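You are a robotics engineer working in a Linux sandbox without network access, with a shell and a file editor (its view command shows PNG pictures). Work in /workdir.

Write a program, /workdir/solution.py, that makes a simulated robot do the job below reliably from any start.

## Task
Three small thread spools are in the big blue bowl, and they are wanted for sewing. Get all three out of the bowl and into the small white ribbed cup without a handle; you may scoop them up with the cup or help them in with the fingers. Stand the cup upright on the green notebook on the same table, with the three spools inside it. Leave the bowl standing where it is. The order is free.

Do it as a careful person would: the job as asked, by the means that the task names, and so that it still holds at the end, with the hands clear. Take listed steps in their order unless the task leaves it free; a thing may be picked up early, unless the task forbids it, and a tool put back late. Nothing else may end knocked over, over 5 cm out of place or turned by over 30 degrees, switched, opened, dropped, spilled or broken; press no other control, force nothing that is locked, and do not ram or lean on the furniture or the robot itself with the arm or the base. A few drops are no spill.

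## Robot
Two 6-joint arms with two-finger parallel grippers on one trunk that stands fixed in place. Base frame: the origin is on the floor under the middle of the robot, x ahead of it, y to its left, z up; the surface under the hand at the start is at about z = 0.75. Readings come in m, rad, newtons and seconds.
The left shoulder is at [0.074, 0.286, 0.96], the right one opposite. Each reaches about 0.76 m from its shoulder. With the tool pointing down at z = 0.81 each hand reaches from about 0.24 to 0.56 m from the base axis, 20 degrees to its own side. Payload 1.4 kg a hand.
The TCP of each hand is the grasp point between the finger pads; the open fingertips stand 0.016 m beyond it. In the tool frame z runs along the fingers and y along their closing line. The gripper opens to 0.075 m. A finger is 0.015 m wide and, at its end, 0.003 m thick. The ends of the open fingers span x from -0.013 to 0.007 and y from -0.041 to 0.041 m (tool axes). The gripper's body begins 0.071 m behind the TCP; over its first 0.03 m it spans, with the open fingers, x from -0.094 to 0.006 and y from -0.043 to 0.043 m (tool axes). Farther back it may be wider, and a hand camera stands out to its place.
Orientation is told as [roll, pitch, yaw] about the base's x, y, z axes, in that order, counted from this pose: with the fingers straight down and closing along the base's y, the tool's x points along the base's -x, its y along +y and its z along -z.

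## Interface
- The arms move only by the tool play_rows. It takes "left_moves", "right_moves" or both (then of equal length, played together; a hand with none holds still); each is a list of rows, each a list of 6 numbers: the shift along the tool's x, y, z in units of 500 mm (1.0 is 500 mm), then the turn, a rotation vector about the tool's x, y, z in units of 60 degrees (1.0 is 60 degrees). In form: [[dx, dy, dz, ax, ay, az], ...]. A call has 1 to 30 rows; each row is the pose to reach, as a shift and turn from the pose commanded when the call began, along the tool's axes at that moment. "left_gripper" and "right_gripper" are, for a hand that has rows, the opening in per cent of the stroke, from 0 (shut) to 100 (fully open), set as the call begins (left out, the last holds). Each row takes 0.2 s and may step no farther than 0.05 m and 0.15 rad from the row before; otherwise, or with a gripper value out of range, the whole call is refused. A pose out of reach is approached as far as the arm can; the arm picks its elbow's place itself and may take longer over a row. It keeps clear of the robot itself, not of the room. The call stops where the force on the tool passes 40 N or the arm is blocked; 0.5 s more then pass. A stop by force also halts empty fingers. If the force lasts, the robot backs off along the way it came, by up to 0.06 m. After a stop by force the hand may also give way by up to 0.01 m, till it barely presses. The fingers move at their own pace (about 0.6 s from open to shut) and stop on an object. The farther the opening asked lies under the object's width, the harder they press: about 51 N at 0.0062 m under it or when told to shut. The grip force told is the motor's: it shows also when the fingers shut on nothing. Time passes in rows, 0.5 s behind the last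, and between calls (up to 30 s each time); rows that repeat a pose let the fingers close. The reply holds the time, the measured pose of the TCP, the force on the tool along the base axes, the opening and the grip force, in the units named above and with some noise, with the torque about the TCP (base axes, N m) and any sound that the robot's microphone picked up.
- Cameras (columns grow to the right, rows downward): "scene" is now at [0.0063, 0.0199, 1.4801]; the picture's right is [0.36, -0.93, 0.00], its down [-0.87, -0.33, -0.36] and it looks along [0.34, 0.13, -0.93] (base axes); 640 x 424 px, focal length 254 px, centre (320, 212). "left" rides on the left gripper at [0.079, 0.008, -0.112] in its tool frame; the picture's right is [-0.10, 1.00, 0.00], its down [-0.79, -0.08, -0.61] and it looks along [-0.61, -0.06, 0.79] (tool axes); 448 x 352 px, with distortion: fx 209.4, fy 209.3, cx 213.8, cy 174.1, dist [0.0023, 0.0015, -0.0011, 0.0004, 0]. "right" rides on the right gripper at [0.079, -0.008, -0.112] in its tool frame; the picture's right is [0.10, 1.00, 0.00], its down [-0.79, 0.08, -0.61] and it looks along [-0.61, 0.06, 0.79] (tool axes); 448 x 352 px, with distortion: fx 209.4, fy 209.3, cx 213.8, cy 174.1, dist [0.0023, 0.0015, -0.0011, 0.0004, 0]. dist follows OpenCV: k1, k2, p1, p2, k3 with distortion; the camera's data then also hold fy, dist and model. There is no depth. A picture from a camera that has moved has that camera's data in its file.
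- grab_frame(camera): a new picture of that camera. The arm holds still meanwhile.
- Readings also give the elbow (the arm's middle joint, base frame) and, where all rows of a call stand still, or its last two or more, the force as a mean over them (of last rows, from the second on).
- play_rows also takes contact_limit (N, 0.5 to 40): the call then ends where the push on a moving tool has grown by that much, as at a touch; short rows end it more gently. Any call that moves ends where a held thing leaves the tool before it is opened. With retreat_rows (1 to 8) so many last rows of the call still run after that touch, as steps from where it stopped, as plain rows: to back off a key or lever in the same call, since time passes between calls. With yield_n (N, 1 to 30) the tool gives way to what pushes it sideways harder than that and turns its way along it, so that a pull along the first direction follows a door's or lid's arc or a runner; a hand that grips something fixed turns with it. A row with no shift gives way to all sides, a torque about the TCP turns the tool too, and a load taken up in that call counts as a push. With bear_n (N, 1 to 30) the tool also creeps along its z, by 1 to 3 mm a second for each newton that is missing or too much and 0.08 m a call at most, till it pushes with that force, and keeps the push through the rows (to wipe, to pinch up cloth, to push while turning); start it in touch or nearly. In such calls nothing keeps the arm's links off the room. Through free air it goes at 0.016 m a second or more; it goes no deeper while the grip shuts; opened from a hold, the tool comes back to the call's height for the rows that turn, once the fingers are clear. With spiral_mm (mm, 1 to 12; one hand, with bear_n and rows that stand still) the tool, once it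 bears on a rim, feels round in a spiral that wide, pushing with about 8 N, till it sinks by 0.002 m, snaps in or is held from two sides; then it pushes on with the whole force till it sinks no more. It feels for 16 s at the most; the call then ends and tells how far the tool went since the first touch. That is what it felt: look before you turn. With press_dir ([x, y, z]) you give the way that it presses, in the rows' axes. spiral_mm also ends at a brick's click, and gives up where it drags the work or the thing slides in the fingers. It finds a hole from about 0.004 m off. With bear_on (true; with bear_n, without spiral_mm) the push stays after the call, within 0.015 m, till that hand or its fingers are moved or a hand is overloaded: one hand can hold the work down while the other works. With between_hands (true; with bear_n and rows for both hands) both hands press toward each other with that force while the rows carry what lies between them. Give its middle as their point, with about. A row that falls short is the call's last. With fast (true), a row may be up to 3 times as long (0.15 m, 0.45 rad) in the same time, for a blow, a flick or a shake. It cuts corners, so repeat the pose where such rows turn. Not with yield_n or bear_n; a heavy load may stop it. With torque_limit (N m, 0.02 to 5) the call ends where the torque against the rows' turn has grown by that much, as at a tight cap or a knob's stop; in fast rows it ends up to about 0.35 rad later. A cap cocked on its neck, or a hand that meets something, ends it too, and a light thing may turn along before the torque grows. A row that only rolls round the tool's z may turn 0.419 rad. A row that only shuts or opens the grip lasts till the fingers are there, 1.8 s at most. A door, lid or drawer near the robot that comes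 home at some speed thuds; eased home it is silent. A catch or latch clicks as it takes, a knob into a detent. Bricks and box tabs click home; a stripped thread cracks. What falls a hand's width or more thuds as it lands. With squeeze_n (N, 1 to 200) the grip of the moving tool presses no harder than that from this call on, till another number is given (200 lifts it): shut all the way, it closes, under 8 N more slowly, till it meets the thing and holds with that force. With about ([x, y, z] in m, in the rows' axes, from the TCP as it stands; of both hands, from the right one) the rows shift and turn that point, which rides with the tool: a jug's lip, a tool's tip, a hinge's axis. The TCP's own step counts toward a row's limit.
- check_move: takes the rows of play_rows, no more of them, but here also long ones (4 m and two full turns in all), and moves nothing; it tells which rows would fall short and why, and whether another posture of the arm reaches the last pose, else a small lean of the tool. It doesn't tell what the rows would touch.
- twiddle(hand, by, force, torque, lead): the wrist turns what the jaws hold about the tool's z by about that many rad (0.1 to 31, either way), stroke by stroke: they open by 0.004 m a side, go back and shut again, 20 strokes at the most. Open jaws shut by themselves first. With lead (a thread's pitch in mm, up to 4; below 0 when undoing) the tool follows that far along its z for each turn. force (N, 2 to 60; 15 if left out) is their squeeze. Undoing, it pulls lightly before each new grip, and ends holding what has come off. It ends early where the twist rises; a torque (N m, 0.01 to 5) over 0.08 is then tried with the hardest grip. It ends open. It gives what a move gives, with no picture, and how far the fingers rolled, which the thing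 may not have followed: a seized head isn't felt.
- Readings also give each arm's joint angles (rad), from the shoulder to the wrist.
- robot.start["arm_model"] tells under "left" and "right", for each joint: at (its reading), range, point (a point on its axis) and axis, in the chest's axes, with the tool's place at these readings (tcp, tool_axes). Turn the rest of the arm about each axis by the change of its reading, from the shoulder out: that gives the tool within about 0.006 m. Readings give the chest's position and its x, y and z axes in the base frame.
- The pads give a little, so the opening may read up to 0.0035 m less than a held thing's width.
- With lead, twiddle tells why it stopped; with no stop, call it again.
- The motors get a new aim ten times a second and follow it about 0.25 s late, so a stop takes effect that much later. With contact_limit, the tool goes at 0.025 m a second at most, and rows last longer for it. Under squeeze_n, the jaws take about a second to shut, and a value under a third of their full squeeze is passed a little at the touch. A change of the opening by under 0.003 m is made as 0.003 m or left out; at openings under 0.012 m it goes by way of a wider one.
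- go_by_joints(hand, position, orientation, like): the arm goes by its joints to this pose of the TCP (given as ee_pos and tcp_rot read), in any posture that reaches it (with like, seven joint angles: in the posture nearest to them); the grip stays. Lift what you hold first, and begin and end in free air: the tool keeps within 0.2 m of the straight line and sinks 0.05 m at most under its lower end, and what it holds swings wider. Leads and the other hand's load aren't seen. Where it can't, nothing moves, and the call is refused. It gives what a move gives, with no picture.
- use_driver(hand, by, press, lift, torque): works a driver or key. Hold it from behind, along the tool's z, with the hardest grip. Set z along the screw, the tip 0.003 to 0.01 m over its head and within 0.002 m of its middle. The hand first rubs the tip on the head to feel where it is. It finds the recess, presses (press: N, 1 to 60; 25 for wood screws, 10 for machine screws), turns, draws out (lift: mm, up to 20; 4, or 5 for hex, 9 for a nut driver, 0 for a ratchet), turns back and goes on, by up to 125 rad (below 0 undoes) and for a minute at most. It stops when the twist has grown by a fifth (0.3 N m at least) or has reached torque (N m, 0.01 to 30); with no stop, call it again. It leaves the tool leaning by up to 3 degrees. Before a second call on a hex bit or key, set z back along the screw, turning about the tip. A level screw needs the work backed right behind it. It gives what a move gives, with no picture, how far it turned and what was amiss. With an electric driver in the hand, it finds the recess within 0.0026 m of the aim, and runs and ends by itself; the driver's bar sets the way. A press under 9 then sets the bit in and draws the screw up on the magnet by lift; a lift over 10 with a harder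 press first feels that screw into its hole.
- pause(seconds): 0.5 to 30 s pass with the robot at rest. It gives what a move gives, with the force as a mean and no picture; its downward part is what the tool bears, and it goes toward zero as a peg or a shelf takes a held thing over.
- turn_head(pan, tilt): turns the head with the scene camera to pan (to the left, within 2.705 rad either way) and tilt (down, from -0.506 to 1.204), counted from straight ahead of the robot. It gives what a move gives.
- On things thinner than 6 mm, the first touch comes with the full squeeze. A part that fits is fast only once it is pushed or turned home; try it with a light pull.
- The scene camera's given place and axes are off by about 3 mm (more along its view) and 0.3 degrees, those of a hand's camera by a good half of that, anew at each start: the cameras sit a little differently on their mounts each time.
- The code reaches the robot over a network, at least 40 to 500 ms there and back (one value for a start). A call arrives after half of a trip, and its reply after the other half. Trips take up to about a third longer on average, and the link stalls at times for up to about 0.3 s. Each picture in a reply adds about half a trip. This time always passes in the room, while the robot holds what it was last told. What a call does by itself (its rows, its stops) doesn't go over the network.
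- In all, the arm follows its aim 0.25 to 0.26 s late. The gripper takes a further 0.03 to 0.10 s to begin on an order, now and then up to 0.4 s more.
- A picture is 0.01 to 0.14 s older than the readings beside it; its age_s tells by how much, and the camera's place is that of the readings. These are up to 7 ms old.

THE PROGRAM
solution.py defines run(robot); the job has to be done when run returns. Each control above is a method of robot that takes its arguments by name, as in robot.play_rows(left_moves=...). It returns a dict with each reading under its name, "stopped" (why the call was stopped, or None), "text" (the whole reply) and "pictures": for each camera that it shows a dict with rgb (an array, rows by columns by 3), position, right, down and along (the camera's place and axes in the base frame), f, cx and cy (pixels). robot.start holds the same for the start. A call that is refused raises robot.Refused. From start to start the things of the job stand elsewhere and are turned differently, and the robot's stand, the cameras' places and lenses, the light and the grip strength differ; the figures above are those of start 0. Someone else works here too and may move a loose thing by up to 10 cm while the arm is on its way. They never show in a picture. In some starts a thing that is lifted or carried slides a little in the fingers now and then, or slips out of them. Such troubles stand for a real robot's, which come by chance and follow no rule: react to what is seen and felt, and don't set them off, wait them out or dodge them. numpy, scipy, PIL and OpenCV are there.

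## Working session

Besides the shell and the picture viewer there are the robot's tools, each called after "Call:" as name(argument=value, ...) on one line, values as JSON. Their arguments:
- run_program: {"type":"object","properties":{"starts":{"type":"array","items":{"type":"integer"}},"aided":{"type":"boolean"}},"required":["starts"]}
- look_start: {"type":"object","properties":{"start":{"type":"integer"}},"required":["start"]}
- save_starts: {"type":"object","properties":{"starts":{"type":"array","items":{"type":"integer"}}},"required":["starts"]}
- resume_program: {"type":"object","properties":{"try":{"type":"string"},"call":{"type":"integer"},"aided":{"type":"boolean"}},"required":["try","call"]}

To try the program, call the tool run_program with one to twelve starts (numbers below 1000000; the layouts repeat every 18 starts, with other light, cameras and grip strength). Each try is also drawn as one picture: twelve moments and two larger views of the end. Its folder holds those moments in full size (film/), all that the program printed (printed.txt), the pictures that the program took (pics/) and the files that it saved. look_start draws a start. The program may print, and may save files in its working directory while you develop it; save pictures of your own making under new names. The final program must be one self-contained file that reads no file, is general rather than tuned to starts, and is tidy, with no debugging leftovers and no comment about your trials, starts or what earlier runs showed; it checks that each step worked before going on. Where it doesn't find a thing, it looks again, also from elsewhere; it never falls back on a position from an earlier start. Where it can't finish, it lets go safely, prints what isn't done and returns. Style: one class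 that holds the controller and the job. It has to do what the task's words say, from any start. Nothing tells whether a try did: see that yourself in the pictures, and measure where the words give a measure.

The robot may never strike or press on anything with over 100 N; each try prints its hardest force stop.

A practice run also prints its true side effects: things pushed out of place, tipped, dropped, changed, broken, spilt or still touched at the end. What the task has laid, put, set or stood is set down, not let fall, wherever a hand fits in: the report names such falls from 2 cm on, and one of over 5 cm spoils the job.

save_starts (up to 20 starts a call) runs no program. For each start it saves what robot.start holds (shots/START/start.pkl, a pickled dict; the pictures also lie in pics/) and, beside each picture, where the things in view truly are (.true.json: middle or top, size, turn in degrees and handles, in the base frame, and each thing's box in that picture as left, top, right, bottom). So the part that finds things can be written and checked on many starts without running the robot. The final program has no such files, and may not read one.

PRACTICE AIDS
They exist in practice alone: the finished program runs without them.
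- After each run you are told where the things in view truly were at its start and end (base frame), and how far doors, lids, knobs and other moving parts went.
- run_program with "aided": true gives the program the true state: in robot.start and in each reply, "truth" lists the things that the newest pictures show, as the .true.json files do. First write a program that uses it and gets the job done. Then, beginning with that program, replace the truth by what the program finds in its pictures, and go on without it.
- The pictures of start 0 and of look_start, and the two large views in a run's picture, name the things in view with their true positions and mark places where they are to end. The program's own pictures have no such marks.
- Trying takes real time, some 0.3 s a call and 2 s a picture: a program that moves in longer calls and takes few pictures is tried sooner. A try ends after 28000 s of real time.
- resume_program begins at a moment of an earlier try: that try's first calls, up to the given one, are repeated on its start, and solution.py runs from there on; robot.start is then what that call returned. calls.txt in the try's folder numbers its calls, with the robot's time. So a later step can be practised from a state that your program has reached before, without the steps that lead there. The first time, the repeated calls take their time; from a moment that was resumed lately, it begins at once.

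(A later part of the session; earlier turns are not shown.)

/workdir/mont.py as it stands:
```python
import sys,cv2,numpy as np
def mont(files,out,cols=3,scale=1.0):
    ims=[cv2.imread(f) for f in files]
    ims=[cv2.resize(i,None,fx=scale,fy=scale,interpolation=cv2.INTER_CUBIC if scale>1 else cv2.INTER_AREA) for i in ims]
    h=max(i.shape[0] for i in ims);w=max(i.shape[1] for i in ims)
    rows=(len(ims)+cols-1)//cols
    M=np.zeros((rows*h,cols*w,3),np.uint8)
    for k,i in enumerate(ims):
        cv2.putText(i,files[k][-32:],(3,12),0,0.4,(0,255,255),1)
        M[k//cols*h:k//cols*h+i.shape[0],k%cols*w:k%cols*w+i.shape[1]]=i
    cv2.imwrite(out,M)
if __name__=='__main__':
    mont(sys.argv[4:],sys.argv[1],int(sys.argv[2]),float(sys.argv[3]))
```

View /tmp/m.png

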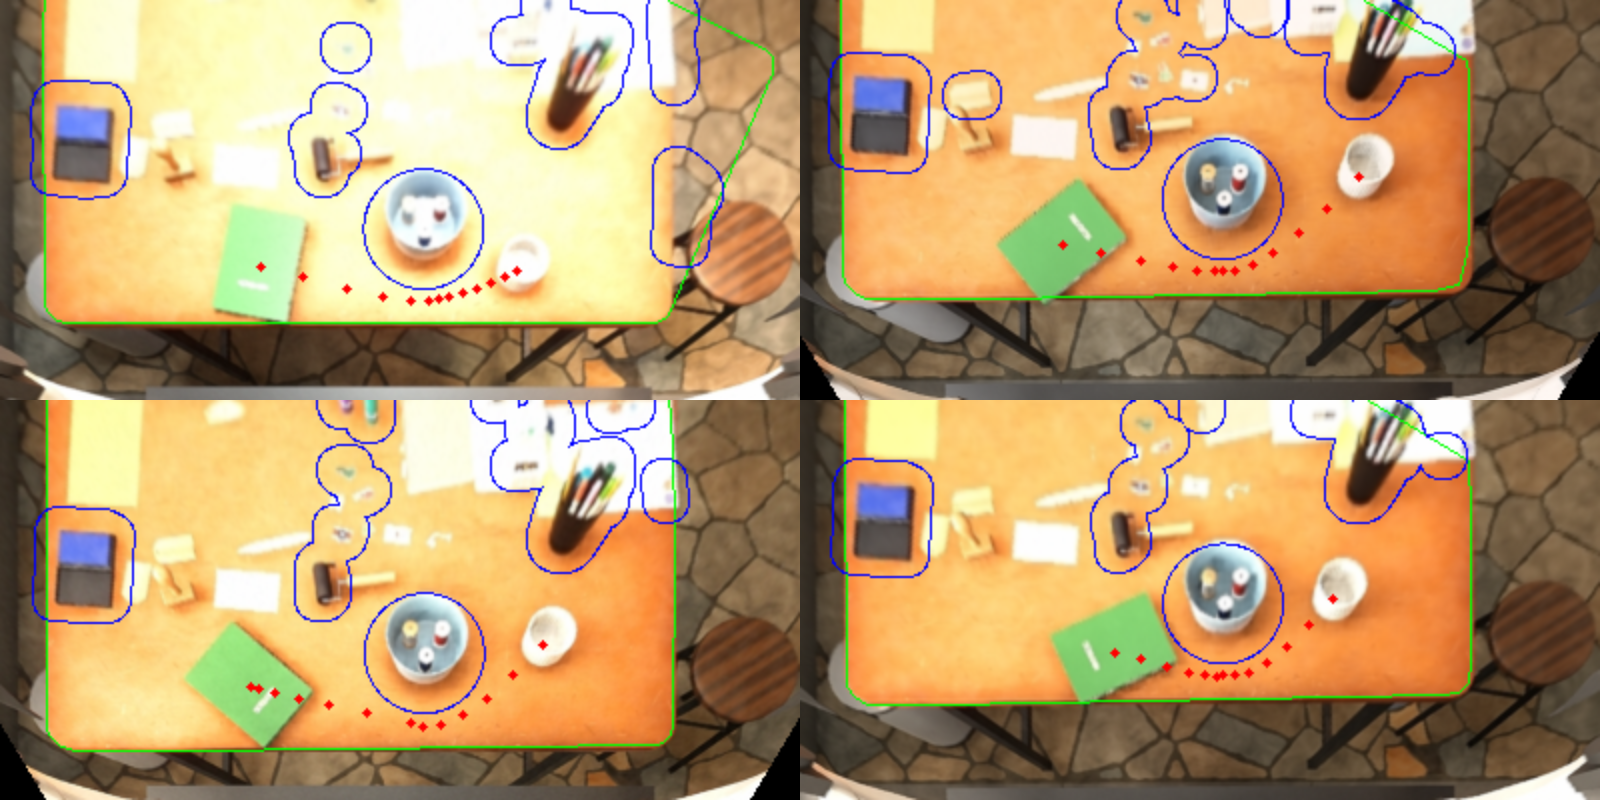

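Call:
run_program(starts=[1], aided=true)

```text
start 1: the program ran to its end; ended at 140 s after 125 calls; force stops 0; side effects: none; picture: runs/004_start1/film.png
truly, at the start (base frame, m): thread spool middle [0.57, -0.08, 0.775], turned 90.0 degrees; sorting dish middle [0.593, -0.321, 0.773], turned 141.0 degrees; thread spool middle [0.57, -0.02, 0.775], turned 90.0 degrees; thread spool middle [0.52, -0.05, 0.775], turned 90.0 degrees; notebook middle [0.465, 0.27, 0.756], turned -141.0 degrees; washing bowl middle [0.55, -0.05, 0.781], turned 90.0 degrees; roller drum middle [0.675, 0.15, 0.766], turned to 0.6 degrees (shut 0.0, open 360.0); rubber roller middle [0.684, 0.084, 0.762], turned 98.0 degrees; felt pen cap middle [0.732, -0.315, 0.888], turned -141.0 degrees; felt pen cap middle [0.731, -0.333, 0.894], turned -91.0 degrees; gel pen cap middle [0.742, -0.297, 0.882], turned 172.0 degrees
truly, at the end (base frame, m): thread spool middle [0.44, 0.284, 0.795], turned 174.0 degrees; sorting dish middle [0.453, 0.262, 0.786], turned -149.0 degrees; thread spool middle [0.468, 0.28, 0.792], turned 164.0 degrees; thread spool middle [0.451, 0.256, 0.785], turned 71.0 degrees; notebook middle [0.465, 0.27, 0.756], turned -141.0 degrees
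truly, parts that move: roller drum turns from 0 (shut) to 360 (open) degrees: 0.6 at the start, 0.6 to 0.6 on the way, 0.6 at the end
(array([0.4666, 0.2702, 0.763 ]), np.float64(0.6823168515594326))
place [ 0.416 -0.048  0.75 ]
held cup (array([ 0.5915, -0.319 ,  0.8012]), array([ 0.0561, -0.0097,  0.9984])) [ 0.5913 -0.3196  0.8017]
held cup (array([ 0.4099, -0.0514,  0.8242]), array([ 0.0262, -0.0041,  0.9996])) [ 0.4098 -0.0523  0.8252]
[-0.0038 -0.0024 -0.009 ]
3 spools [ 0.5774 -0.0157  0.7755] gap 0.008638114791536994
slot [ 0.0156  0.0132 -0.0185] gap 0.0012188648349523083 held (array([ 0.0049, -0.    ,  0.0158]), array([-0.6128,  0.007 , -0.7902]))
seen True held None
left [0.0009 0.0004 0.0003]
seen True held None
left [-0.0004 -0.0004  0.0002]
seen True held (array([0.0074, 0.    , 0.016 ]), array([-0.6041,  0.0193, -0.7967]))
left [-0.0018 -0.0013 -0.0017]
packed [array([ 0.0184,  0.0168, -0.0185]), array([ 0.0132, -0.0075, -0.0185]), array([-0.0062,  0.016 , -0.0185])]
3 spools [ 0.5292 -0.048   0.7755] gap 0.005985132378555262
slot [-0.0172 -0.0128 -0.0185] gap -0.001904879760801299 held (array([ 0.0029, -0.    ,  0.0194]), array([-0.4137,  0.0079, -0.9104]))
seen True held (array([0.0017, 0.0001, 0.0188]), array([-0.3951,  0.0138, -0.9185]))
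left [ 0.0002  0.0008 -0.0005]
seen True held (array([ 0.0005, -0.0004,  0.0217]), array([-0.4126,  0.0181, -0.9108]))
left [ 0.0005 -0.0007  0.0005]
seen True held (array([ 0.0019, -0.0003,  0.0198]), array([-0.4171,  0.0194, -0.9087]))
left [-0.0008 -0.0004 -0.0012]
packed [array([-0.0172, -0.0101, -0.0185]), array([ 0.0187,  0.0165, -0.0185]), array([ 0.0141, -0.0073, -0.0185])]
2 spools [ 0.5807 -0.0757  0.7755] gap 0.003603243832128137
slot [-0.0107  0.0186 -0.0185] gap -0.003426175068938466 held (array([0.004 , 0.    , 0.0173]), array([-0.5375,  0.0101, -0.8432]))
seen True held (array([0.0024, 0.0001, 0.018 ]), array([-0.5401,  0.0091, -0.8415]))
left [-0.0004 -0.0008 -0.0003]
seen True held (array([0.0026, 0.    , 0.0178]), array([-0.5461,  0.0157, -0.8376]))
left [0.0007 0.0008 0.0025]
seen True held (array([0.0044, 0.0001, 0.0159]), array([-0.5511,  0.0161, -0.8343]))
left [-0.0069 -0.005  -0.0173]
packed [array([-0.0185, -0.009 , -0.0185]), array([ 0.0215,  0.0126, -0.0185]), array([-0.0071,  0.0185, -0.0185])]
held cup (array([ 0.4167, -0.0391,  0.8113]), array([-0.014 , -0.0811,  0.9966])) [ 0.418  -0.0427  0.8132]
held cup None [0.4638 0.2685 0.8359]
[-0.0024  0.0024 -0.0256]
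{'bowl': array([ 0.5588, -0.0468,  0.813 ]), 'cup': array([0.4594, 0.2664, 0.809 ])} (array([0.466, 0.27 , 0.763]), np.float64(0.6747410237855114))
```

View /workdir/runs/004_start1/film.png

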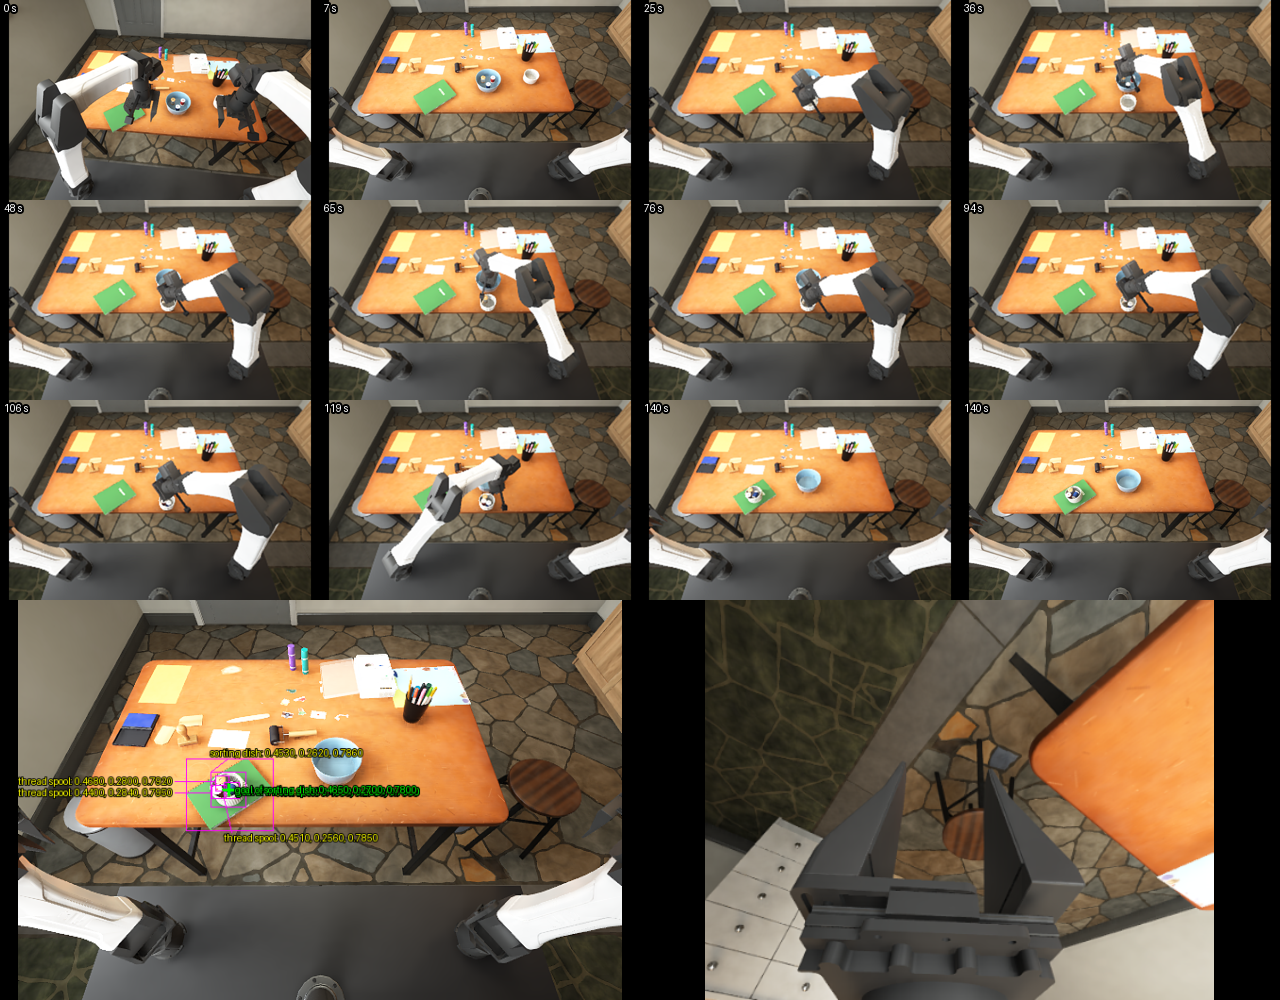

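```bash
cd /workdir && ls runs/004_start1/pics | grep png | tr '\n' ' '; cat runs/004_start1/printed.txt | head -5; python mont.py /tmp/m.png 4 0.9 $(ls runs/004_start1/pics/*.png | grep -v scene | tail -n +3 | head -16); python mont.py /tmp/m2.png 4 0.9 $(ls runs/004_start1/pics/*.png | grep -v scene | tail -n +19)
```

```text
000_left.png 000_right.png 000_scene.png 005_scene.png 007_right.png 010_right.png 013_right.png 020_right.png 023_right.png 031_right.png 033_right.png 036_right.png 042_right.png 045_right.png 048_right.png 058_right.png 060_right.png 063_right.png 068_right.png 076_right.png 078_right.png 081_right.png 090_right.png 092_right.png 094_right.png 097_right.png 103_right.png 108_right.png 114_right.png 120_right.png 124_left.png 127_left.png 131_left.png 139_left.png 142_left.png 148_scene.png {'bowl': array([ 0.5588, -0.0468,  0.813 ]), 'cup': array([ 0.6039, -0.3194,  0.796 ])} (array([0.4666, 0.2702, 0.763 ]), np.float64(0.6823168515594326))
place [ 0.416 -0.048  0.75 ]
held cup (array([ 0.5915, -0.319 ,  0.8012]), array([ 0.0561, -0.0097,  0.9984])) [ 0.5913 -0.3196  0.8017]
held cup (array([ 0.4099, -0.0514,  0.8242]), array([ 0.0262, -0.0041,  0.9996])) [ 0.4098 -0.0523  0.8252]
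[-0.0038 -0.0024 -0.009 ]
```

View /tmp/m.png

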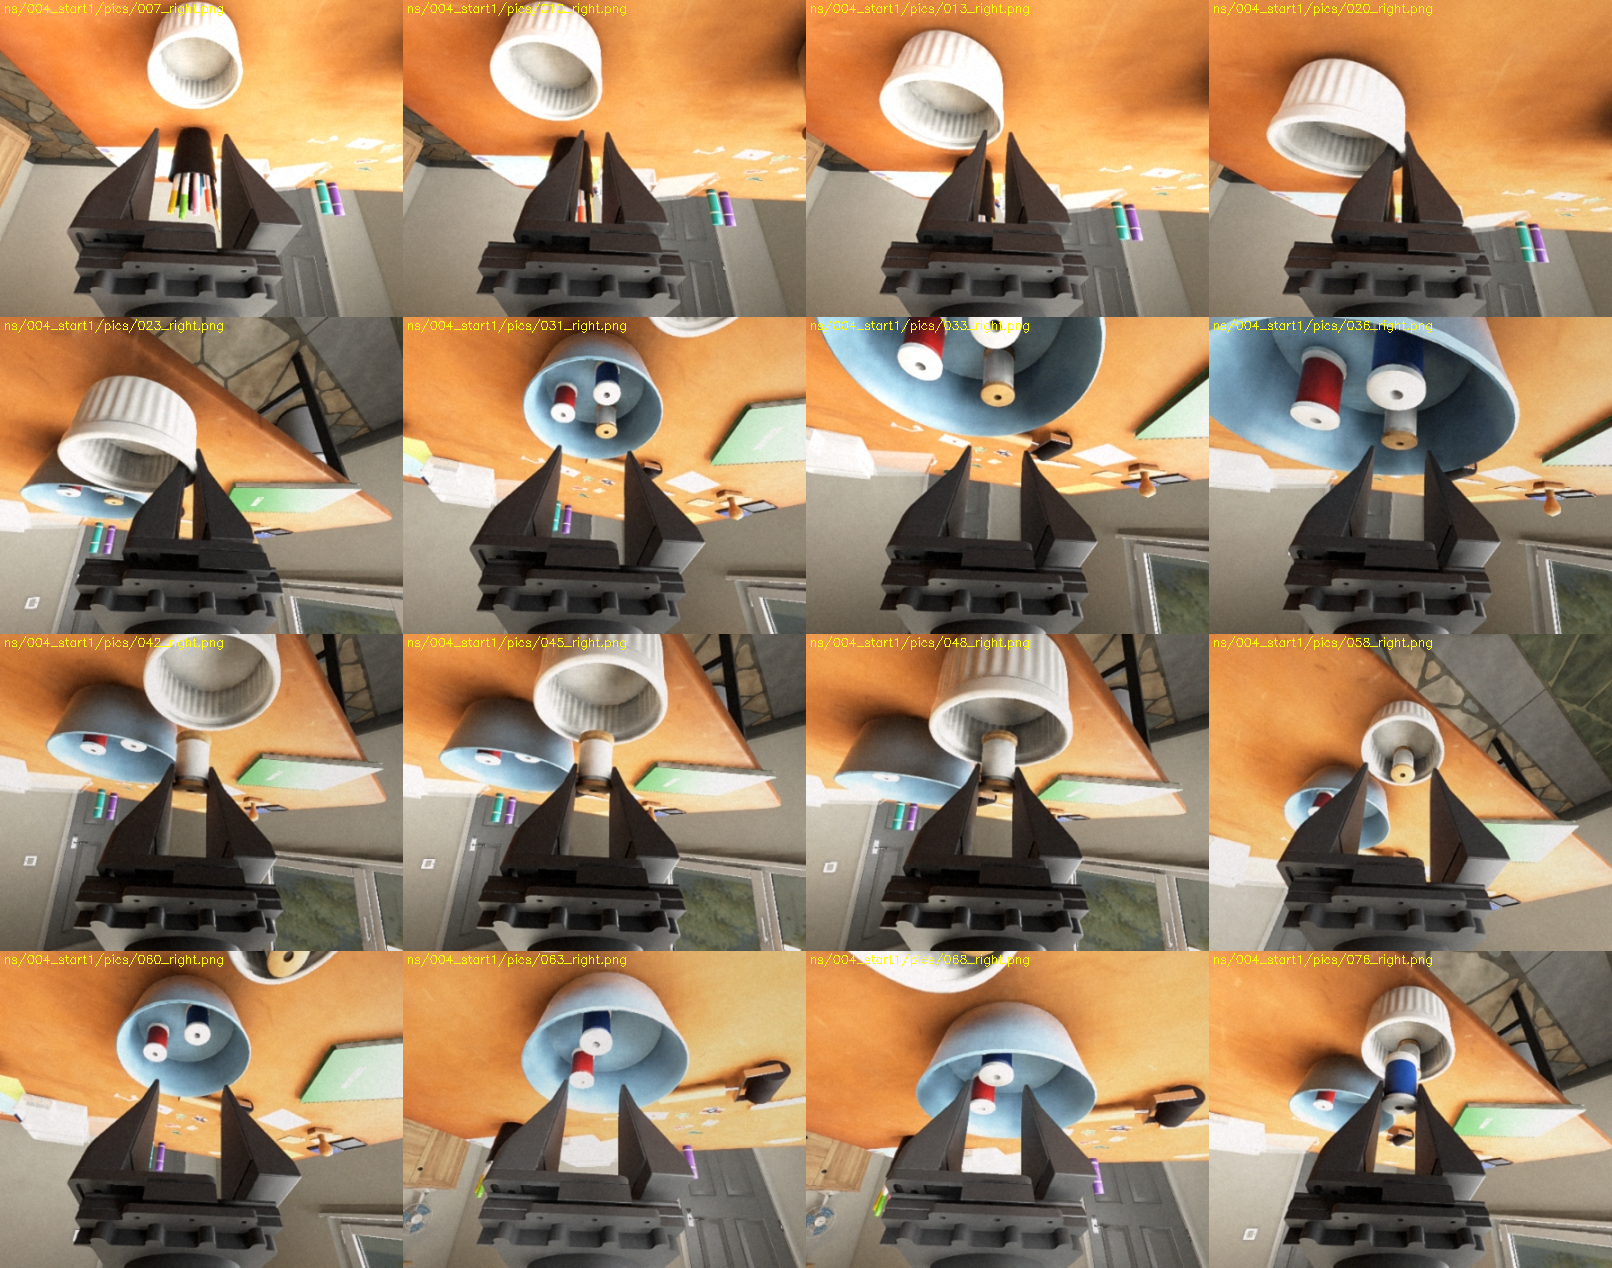

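View /tmp/m2.png

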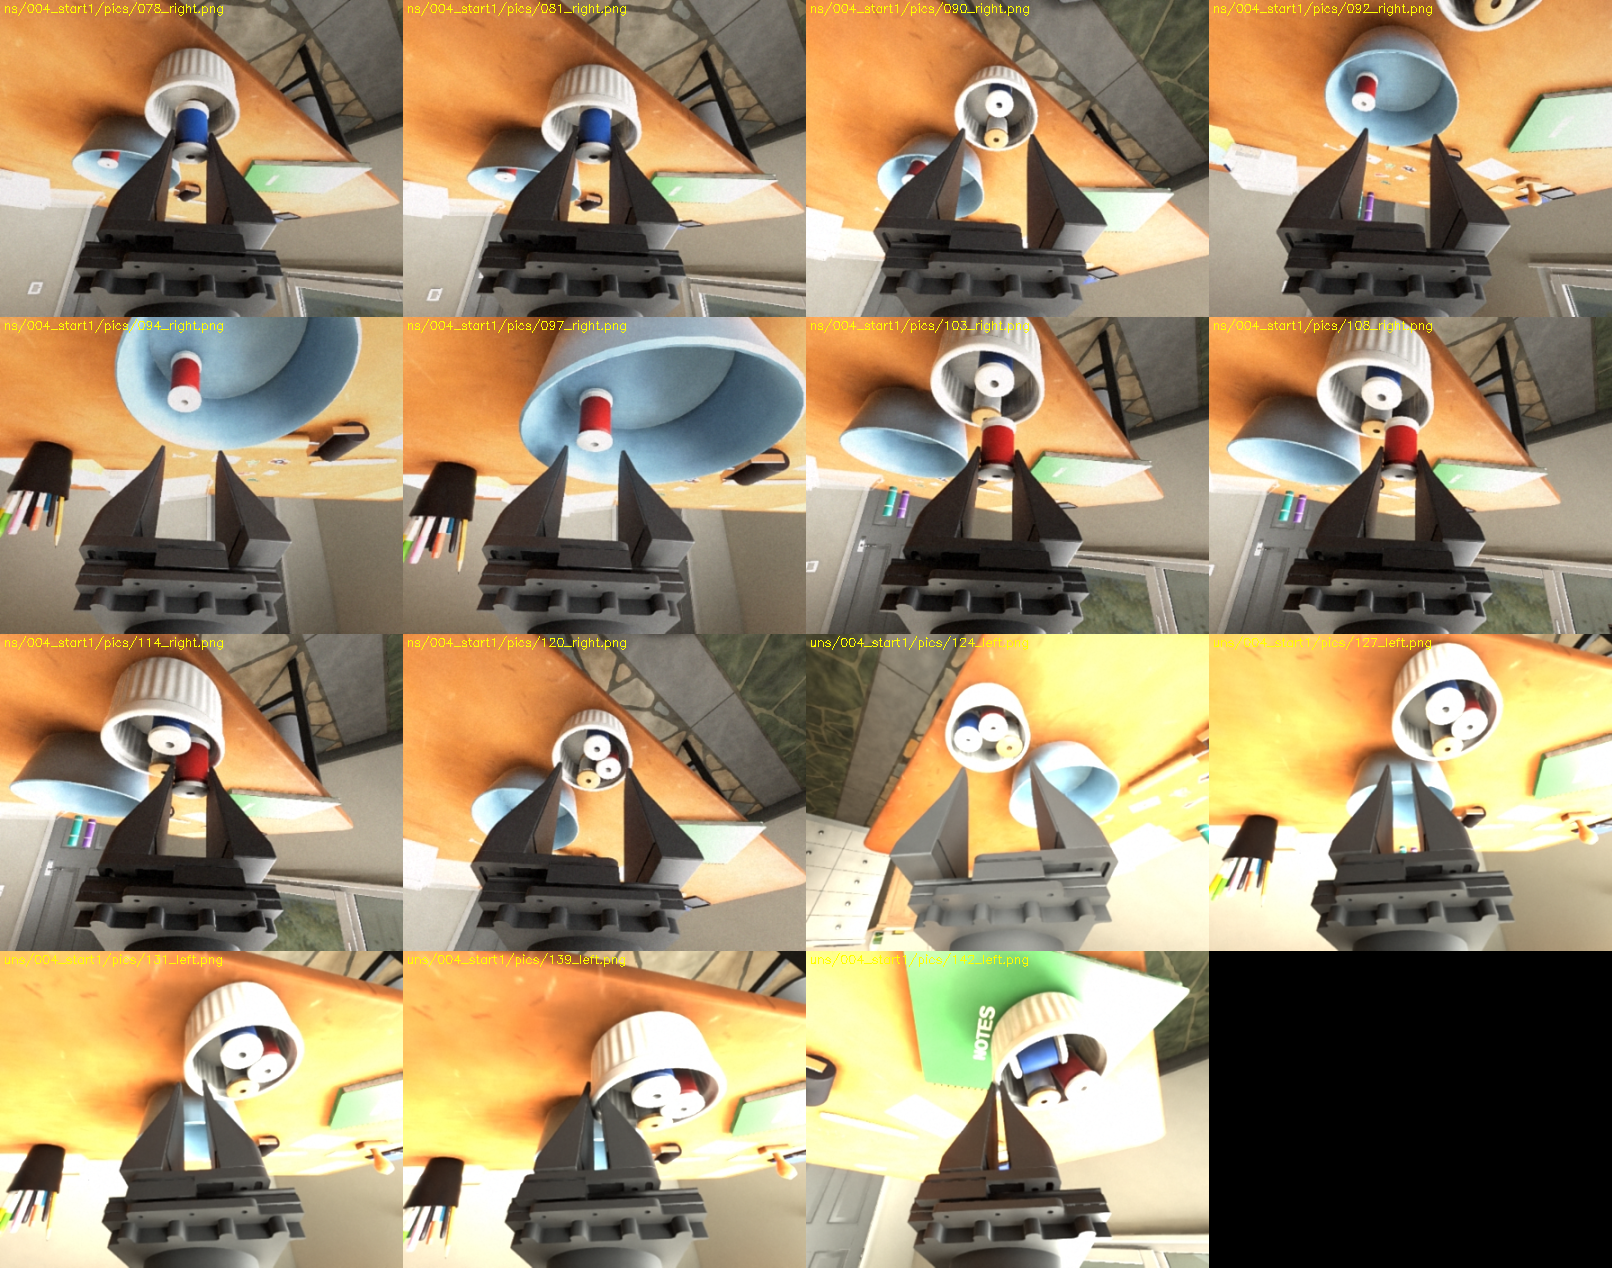

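```bash
cd /workdir && cat > tl.py <<'E'
"""timeline of a run: python tl.py RUN [from to]"""
import pickle,sys,numpy as np
np.set_printoptions(precision=4,suppress=True,linewidth=220)
start,log=pickle.load(open(f'runs/{sys.argv[1]}/log.pkl','rb'))
a,b=(int(x) for x in sys.argv[2:4]) if len(sys.argv)>2 else (0,9999)
for i,(n,kw,r) in enumerate(log,1):
    if not a<=i<=b: continue
    h='left' if 'left_moves' in kw or kw.get('camera')=='left' else 'right'
    s=f"{i} {n[:4]} {h[0]} "
    if n=='play_rows':
        s+=f"n{len(kw[h+'_moves'])} t{r['time']:.1f} p{np.array(r[h+'_ee_pos'])} F{np.array(r[h+'_ft_force']).round(0)} w{r[h+'_gripper_width']} g{r[h+'_finger_force']:.0f} {r['stopped'] or ''}"
        for l in r['text'].split('\n'):
            if 'sound' in l.lower() or 'heard' in l.lower(): s+=' '+l
    for t in r.get('truth',[]):
        if t['name'] in ('sorting dish',) or (t['name']=='thread spool' and '-s' in sys.argv):
            s+=f" | {t['name'][0]}{np.array(t['centre'])} {t.get('tilt')}"
    print(s)
E
python tl.py 004_start1 1 30; python tl.py 004_start1 112 150; python - <<'E'
import pickle
start,log=pickle.load(open('/workdir/runs/004_start1/log.pkl','rb'))
print(log[140][2]['text']); print(log[141][2]['truth'])
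E
```

```text
1 play l n12 t3.0 p[0.2146 0.5172 0.9886] F[-3. -5. -3.] w0.075 g0  | s[ 0.593 -0.321  0.773] 0
2 play r n9 t5.5 p[ 0.2162 -0.519   0.991 ] F[1. 1. 0.] w0.075 g0  | s[ 0.593 -0.321  0.773] 0
3 turn r  | s[ 0.593 -0.321  0.773] 0
4 grab r  | s[ 0.593 -0.321  0.773] 0
5 play r n14 t10.8 p[ 0.5798 -0.3206  0.8768] F[2. 0. 2.] w0.0499 g0  | s[ 0.593 -0.321  0.773] 0
6 grab r  | s[ 0.593 -0.321  0.773] 0
7 play r n3 t12.3 p[ 0.5937 -0.2802  0.849 ] F[-10.  -1.   0.] w0.0161 g0  | s[ 0.593 -0.321  0.773] 0
8 grab r  | s[ 0.593 -0.321  0.773] 0
9 play r n3 t13.6 p[ 0.5938 -0.2812  0.8164] F[1. 0. 2.] w0.0161 g0  | s[ 0.593 -0.321  0.773] 0
10 play r n1 t14.4 p[ 0.5931 -0.2805  0.815 ] F[-0. -0.  1.] w0.0161 g0  | s[ 0.593 -0.321  0.773] 0
11 grab r  | s[ 0.593 -0.321  0.773] 0
12 play r n3 t15.7 p[ 0.5945 -0.28    0.7878] F[-0. -1.  1.] w0.0161 g0  | s[ 0.593 -0.321  0.773] 0
13 play r n1 t16.5 p[ 0.5933 -0.28    0.7852] F[ 0. -1.  2.] w0.0161 g0  | s[ 0.593 -0.321  0.773] 0
14 play r n3 t17.9 p[ 0.594  -0.2801  0.785 ] F[0. 0. 1.] w0.0062 g59  | s[ 0.593 -0.32   0.773] 0
15 play r n2 t18.9 p[ 0.5922 -0.2799  0.7862] F[ 1. -1. -3.] w0.0062 g59  | s[ 0.591 -0.32   0.773] 0
16 play r n2 t19.9 p[ 0.5814 -0.2803  0.7907] F[-2. -0. -3.] w0.0062 g59  | s[ 0.579 -0.32   0.777] 4
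17 grab r  | s[ 0.579 -0.32   0.777] 4
18 play r n20 t24.6 p[ 0.3756 -0.0233  0.8142] F[-5. -4. -1.] w0.0062 g59  | s[ 0.397 -0.053  0.8  ] 2
19 grab r  | s[ 0.397 -0.053  0.8  ] 2
20 play r n4 t26.2 p[ 0.3866 -0.0177  0.7861] F[-5. -4.  5.] w0.0062 g59  | s[ 0.408 -0.047  0.774] 1
21 play r n2 t27.2 p[ 0.3857 -0.017   0.7848] F[-1.  1. 11.] w0.0062 g59  | s[ 0.408 -0.047  0.773] 0
22 play r n1 t28.0 p[ 0.3856 -0.0166  0.784 ] F[-1. -1. 15.] w0.0062 g59  | s[ 0.408 -0.046  0.773] 0
23 play r n3 t29.4 p[ 0.384  -0.0162  0.7715] F[-2. -2.  8.] w0.0163 g1  | s[ 0.408 -0.047  0.773] 0
24 play r n5 t30.9 p[ 0.3816 -0.0193  0.82  ] F[-1. -2. -2.] w0.0163 g0  | s[ 0.405 -0.047  0.773] 0
25 play r n6 t32.8 p[ 0.5109 -0.0706  0.8892] F[-8. -3. -1.] w0.0504 g0  | s[ 0.405 -0.047  0.773] 0
26 grab r  | s[ 0.405 -0.047  0.773] 0
27 play r n4 t34.4 p[ 0.567  -0.0235  0.8538] F[-2. -1.  2.] w0.0403 g0  | s[ 0.405 -0.047  0.773] 0
28 grab r  | s[ 0.405 -0.047  0.773] 0
29 play r n4 t36.0 p[ 0.5669 -0.0244  0.8128] F[1. 0. 2.] w0.0403 g0  | s[ 0.405 -0.047  0.773] 0
30 grab r  | s[ 0.405 -0.047  0.773] 0
112 play l n3 t123.1 p[ 0.42   -0.092   0.8004] F[ 6. -6. -1.] w0.0161 g0  | s[ 0.412 -0.039  0.773] 0
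113 play l n1 t123.8 p[ 0.4178 -0.09    0.7946] F[ 5. -6.  0.] w0.0161 g0  | s[ 0.412 -0.039  0.773] 0
114 play l n1 t124.6 p[ 0.4176 -0.0898  0.7941] F[ 4. -3. -0.] w0.0161 g0  | s[ 0.412 -0.039  0.773] 0
115 play l n1 t125.4 p[ 0.4154 -0.0889  0.7943] F[-2.  5. -2.] w0.0161 g0  | s[ 0.412 -0.039  0.773] 0
116 play l n3 t126.8 p[ 0.4159 -0.0895  0.7949] F[-2.  3. -0.] w0.0055 g59  | s[ 0.41  -0.036  0.773] 0
117 play l n3 t128.0 p[ 0.4141 -0.0866  0.8121] F[ 1.  1. -5.] w0.0055 g59  | s[ 0.407 -0.033  0.791] 2
118 grab l  | s[ 0.407 -0.033  0.791] 2
119 play l n19 t132.6 p[0.4836 0.2379 0.8348] F[-7.  2. -2.] w0.0035 g58  | s[0.449 0.263 0.792] 4
120 grab l  | s[0.449 0.263 0.792] 4
121 play l n4 t134.1 p[0.4887 0.2372 0.8235] F[-3. -2. 11.] w0.0035 g59  | s[0.453 0.262 0.786] 0
122 play l n3 t135.5 p[0.4905 0.2382 0.8067] F[ 1. -1.  2.] w0.0154 g0  | s[0.453 0.262 0.786] 0
123 play l n4 t136.9 p[0.4874 0.2384 0.8537] F[-3.  1. -2.] w0.0154 g0  | s[0.453 0.262 0.786] 0
124 play l n12 t139.9 p[0.2052 0.5145 0.9979] F[-1. -0. -0.] w0.0154 g0  | s[0.453 0.262 0.786] 0
125 grab r  | s[0.453 0.262 0.786] 0Traceback (most recent call last):
  File "<stdin>", line 3, in <module>
IndexError: list index out of range
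```

```bash
cd /workdir && python tl.py 004_start1 96 102 -s | cut -c1-260;  python tl.py 004_start1 115 122 -s | cut -c1-260; python - <<'E'
import pickle
start,log=pickle.load(open('/workdir/runs/004_start1/log.pkl','rb'))
print(log[118][2]['text']); print(log[119][2]['truth'][:2]); print(log[118][2].keys())
E
sed -n 112,124p runs/004_start1/calls.txt | cut -c1-200
```

```text
96 play r n1 t101.2 p[ 0.3918 -0.0354  0.8164] F[ 2.  3. -0.] w0.0267 g59  | t[ 0.392 -0.029  0.804] 1 | s[ 0.404 -0.047  0.773] 0 | t[ 0.423 -0.032  0.779] 0 | t[ 0.386 -0.057  0.779] 0
97 grab r  | t[ 0.392 -0.029  0.804] 1 | s[ 0.404 -0.047  0.773] 0 | t[ 0.423 -0.032  0.779] 0 | t[ 0.386 -0.057  0.779] 0
98 play r n3 t102.6 p[ 0.4016 -0.0283  0.8066] F[-2. -2.  7.] w0.0267 g59  | t[ 0.402 -0.021  0.796] 2 | s[ 0.411 -0.041  0.773] 0 | t[ 0.43  -0.027  0.779] 0 | t[ 0.393 -0.05   0.779] 0
99 play r n3 t104.0 p[ 0.4034 -0.0264  0.8082] F[-2. -0.  6.] w0.0363 g0  | t[ 0.405 -0.021  0.779] 0 | s[ 0.412 -0.039  0.773] 0 | t[ 0.434 -0.028  0.78 ] 4 | t[ 0.393 -0.047  0.779] 0
100 play r n5 t105.5 p[ 0.401  -0.0271  0.8558] F[ 1.  0. -5.] w0.0366 g0  | t[ 0.405 -0.021  0.779] 0 | s[ 0.412 -0.039  0.773] 0 | t[ 0.433 -0.028  0.779] 0 | t[ 0.393 -0.048  0.779] 0
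101 play r n6 t107.3 p[ 0.3842 -0.0624  0.8701] F[-7. -5. -1.] w0.0497 g0  | t[ 0.405 -0.021  0.779] 0 | s[ 0.412 -0.039  0.773] 0 | t[ 0.433 -0.028  0.779] 0 | t[ 0.393 -0.048  0.779] 0
102 grab r  | t[ 0.405 -0.021  0.779] 0 | s[ 0.412 -0.039  0.773] 0 | t[ 0.433 -0.028  0.779] 0 | t[ 0.393 -0.048  0.779] 0
115 play l n1 t125.4 p[ 0.4154 -0.0889  0.7943] F[-2.  5. -2.] w0.0161 g0  | t[ 0.405 -0.021  0.779] 0 | s[ 0.412 -0.039  0.773] 0 | t[ 0.433 -0.028  0.779] 0 | t[ 0.393 -0.048  0.779] 0
116 play l n3 t126.8 p[ 0.4159 -0.0895  0.7949] F[-2.  3. -0.] w0.0055 g59  | t[ 0.403 -0.019  0.78 ] 0 | s[ 0.41  -0.036  0.773] 0 | t[ 0.431 -0.026  0.78 ] 0 | t[ 0.391 -0.045  0.78 ] 0
117 play l n3 t128.0 p[ 0.4141 -0.0866  0.8121] F[ 1.  1. -5.] w0.0055 g59  | t[ 0.401 -0.016  0.798] 2 | s[ 0.407 -0.033  0.791] 2 | t[ 0.428 -0.023  0.797] 2 | t[ 0.388 -0.042  0.797] 2
118 grab l  | t[ 0.401 -0.016  0.798] 2 | s[ 0.407 -0.033  0.791] 2 | t[ 0.428 -0.023  0.797] 2 | t[ 0.388 -0.042  0.797] 2
119 play l n19 t132.6 p[0.4836 0.2379 0.8348] F[-7.  2. -2.] w0.0035 g58  | t[0.437 0.286 0.799] 15 | s[0.449 0.263 0.792] 4 | t[0.465 0.281 0.799] 4 | t[0.452 0.255 0.792] 86
120 grab l  | t[0.437 0.286 0.799] 15 | s[0.449 0.263 0.792] 4 | t[0.465 0.281 0.799] 4 | t[0.452 0.255 0.792] 86
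121 play l n4 t134.1 p[0.4887 0.2372 0.8235] F[-3. -2. 11.] w0.0035 g59  | t[0.44  0.284 0.795] 11 | s[0.453 0.262 0.786] 0 | t[0.469 0.28  0.793] 0 | t[0.456 0.255 0.785] 90
122 play l n3 t135.5 p[0.4905 0.2382 0.8067] F[ 1. -1.  2.] w0.0154 g0  | t[0.44  0.284 0.795] 11 | s[0.453 0.262 0.786] 0 | t[0.468 0.28  0.792] 0 | t[0.456 0.255 0.785] 90
time: 132.6
left_ee_pos: [0.4836, 0.2379, 0.8348]
left_tcp_rot: [-0.054, -0.356, 1.044]
left_ft_force: [-7.2, 1.9, -1.9]
left_ft_torque: [-0.05, -0.17, 0.06]
left_gripper_width: 0.0035
left_finger_force: 58.3
left_joint angles: [0.175, 0.599, 0.0, 1.618, 0.745, 1.883, 1.18]
left_elbow: [0.2261, 0.2708, 1.1779]
right_ee_pos: [0.2115, -0.5164, 0.9893]
right_tcp_rot: [-0.033, 0.019, -0.956]
right_ft_force: [0.1, 1.9, -2.1]
right_ft_torque: [-0.04, -0.01, -0.05]
right_gripper_width: 0.0497
right_finger_force: 0.1
right_joint angles: [-0.942, 0.155, 0.0, 1.623, 1.381, 1.604, 0.014]
right_elbow: [0.096, -0.349, 1.221]
left joints allow a turn about the tool's z of: [3.316, -0.873]
chest position: [0.0001, 0.0, 0.96]
chest axes: [[1.0, 0.0, 0.0], [0.0, 1.0, 0.0], [0.0, 0.0, 1.0]]
head pan, tilt: [0.002, 1.051]
[{'name': 'thread spool', 'centre': [0.437, 0.286, 0.799], 'size': [0.028, 0.028, 0.043], 'yaw': 174.0, 'tilt': 15, 'foot_top_z': [0.775, 0.824]}, {'name': 'sorting dish', 'centre': [0.449, 0.263, 0.792], 'size': [0.09, 0.088, 0.046], 'yaw': -149.0, 'tilt': 4, 'foot_top_z': [0.765, 0.82]}]
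dict_keys(['stopped', 'text', 'time', 'left_ee_pos', 'left_tcp_rot', 'left_ft_force', 'left_ft_torque', 'left_gripper_width', 'left_finger_force', 'left_joint angles', 'left_elbow', 'right_ee_pos', 'right_tcp_rot', 'right_ft_force', 'right_ft_torque', 'right_gripper_width', 'right_finger_force', 'right_joint angles', 'right_elbow', "left joints allow a turn about the tool's z of", 'chest position', 'chest axes', 'head pan, tilt', 'truth', 'pictures'])
112 123.1 s play_rows
113 123.8 s play_rows
114 124.6 s play_rows
115 125.4 s play_rows
116 126.8 s play_rows
117 128.0 s play_rows
118 128.1 s grab_frame
119 132.6 s play_rows
120 132.7 s grab_frame
121 134.1 s play_rows
122 135.5 s play_rows
123 136.9 s play_rows
124 139.9 s play_rows
```

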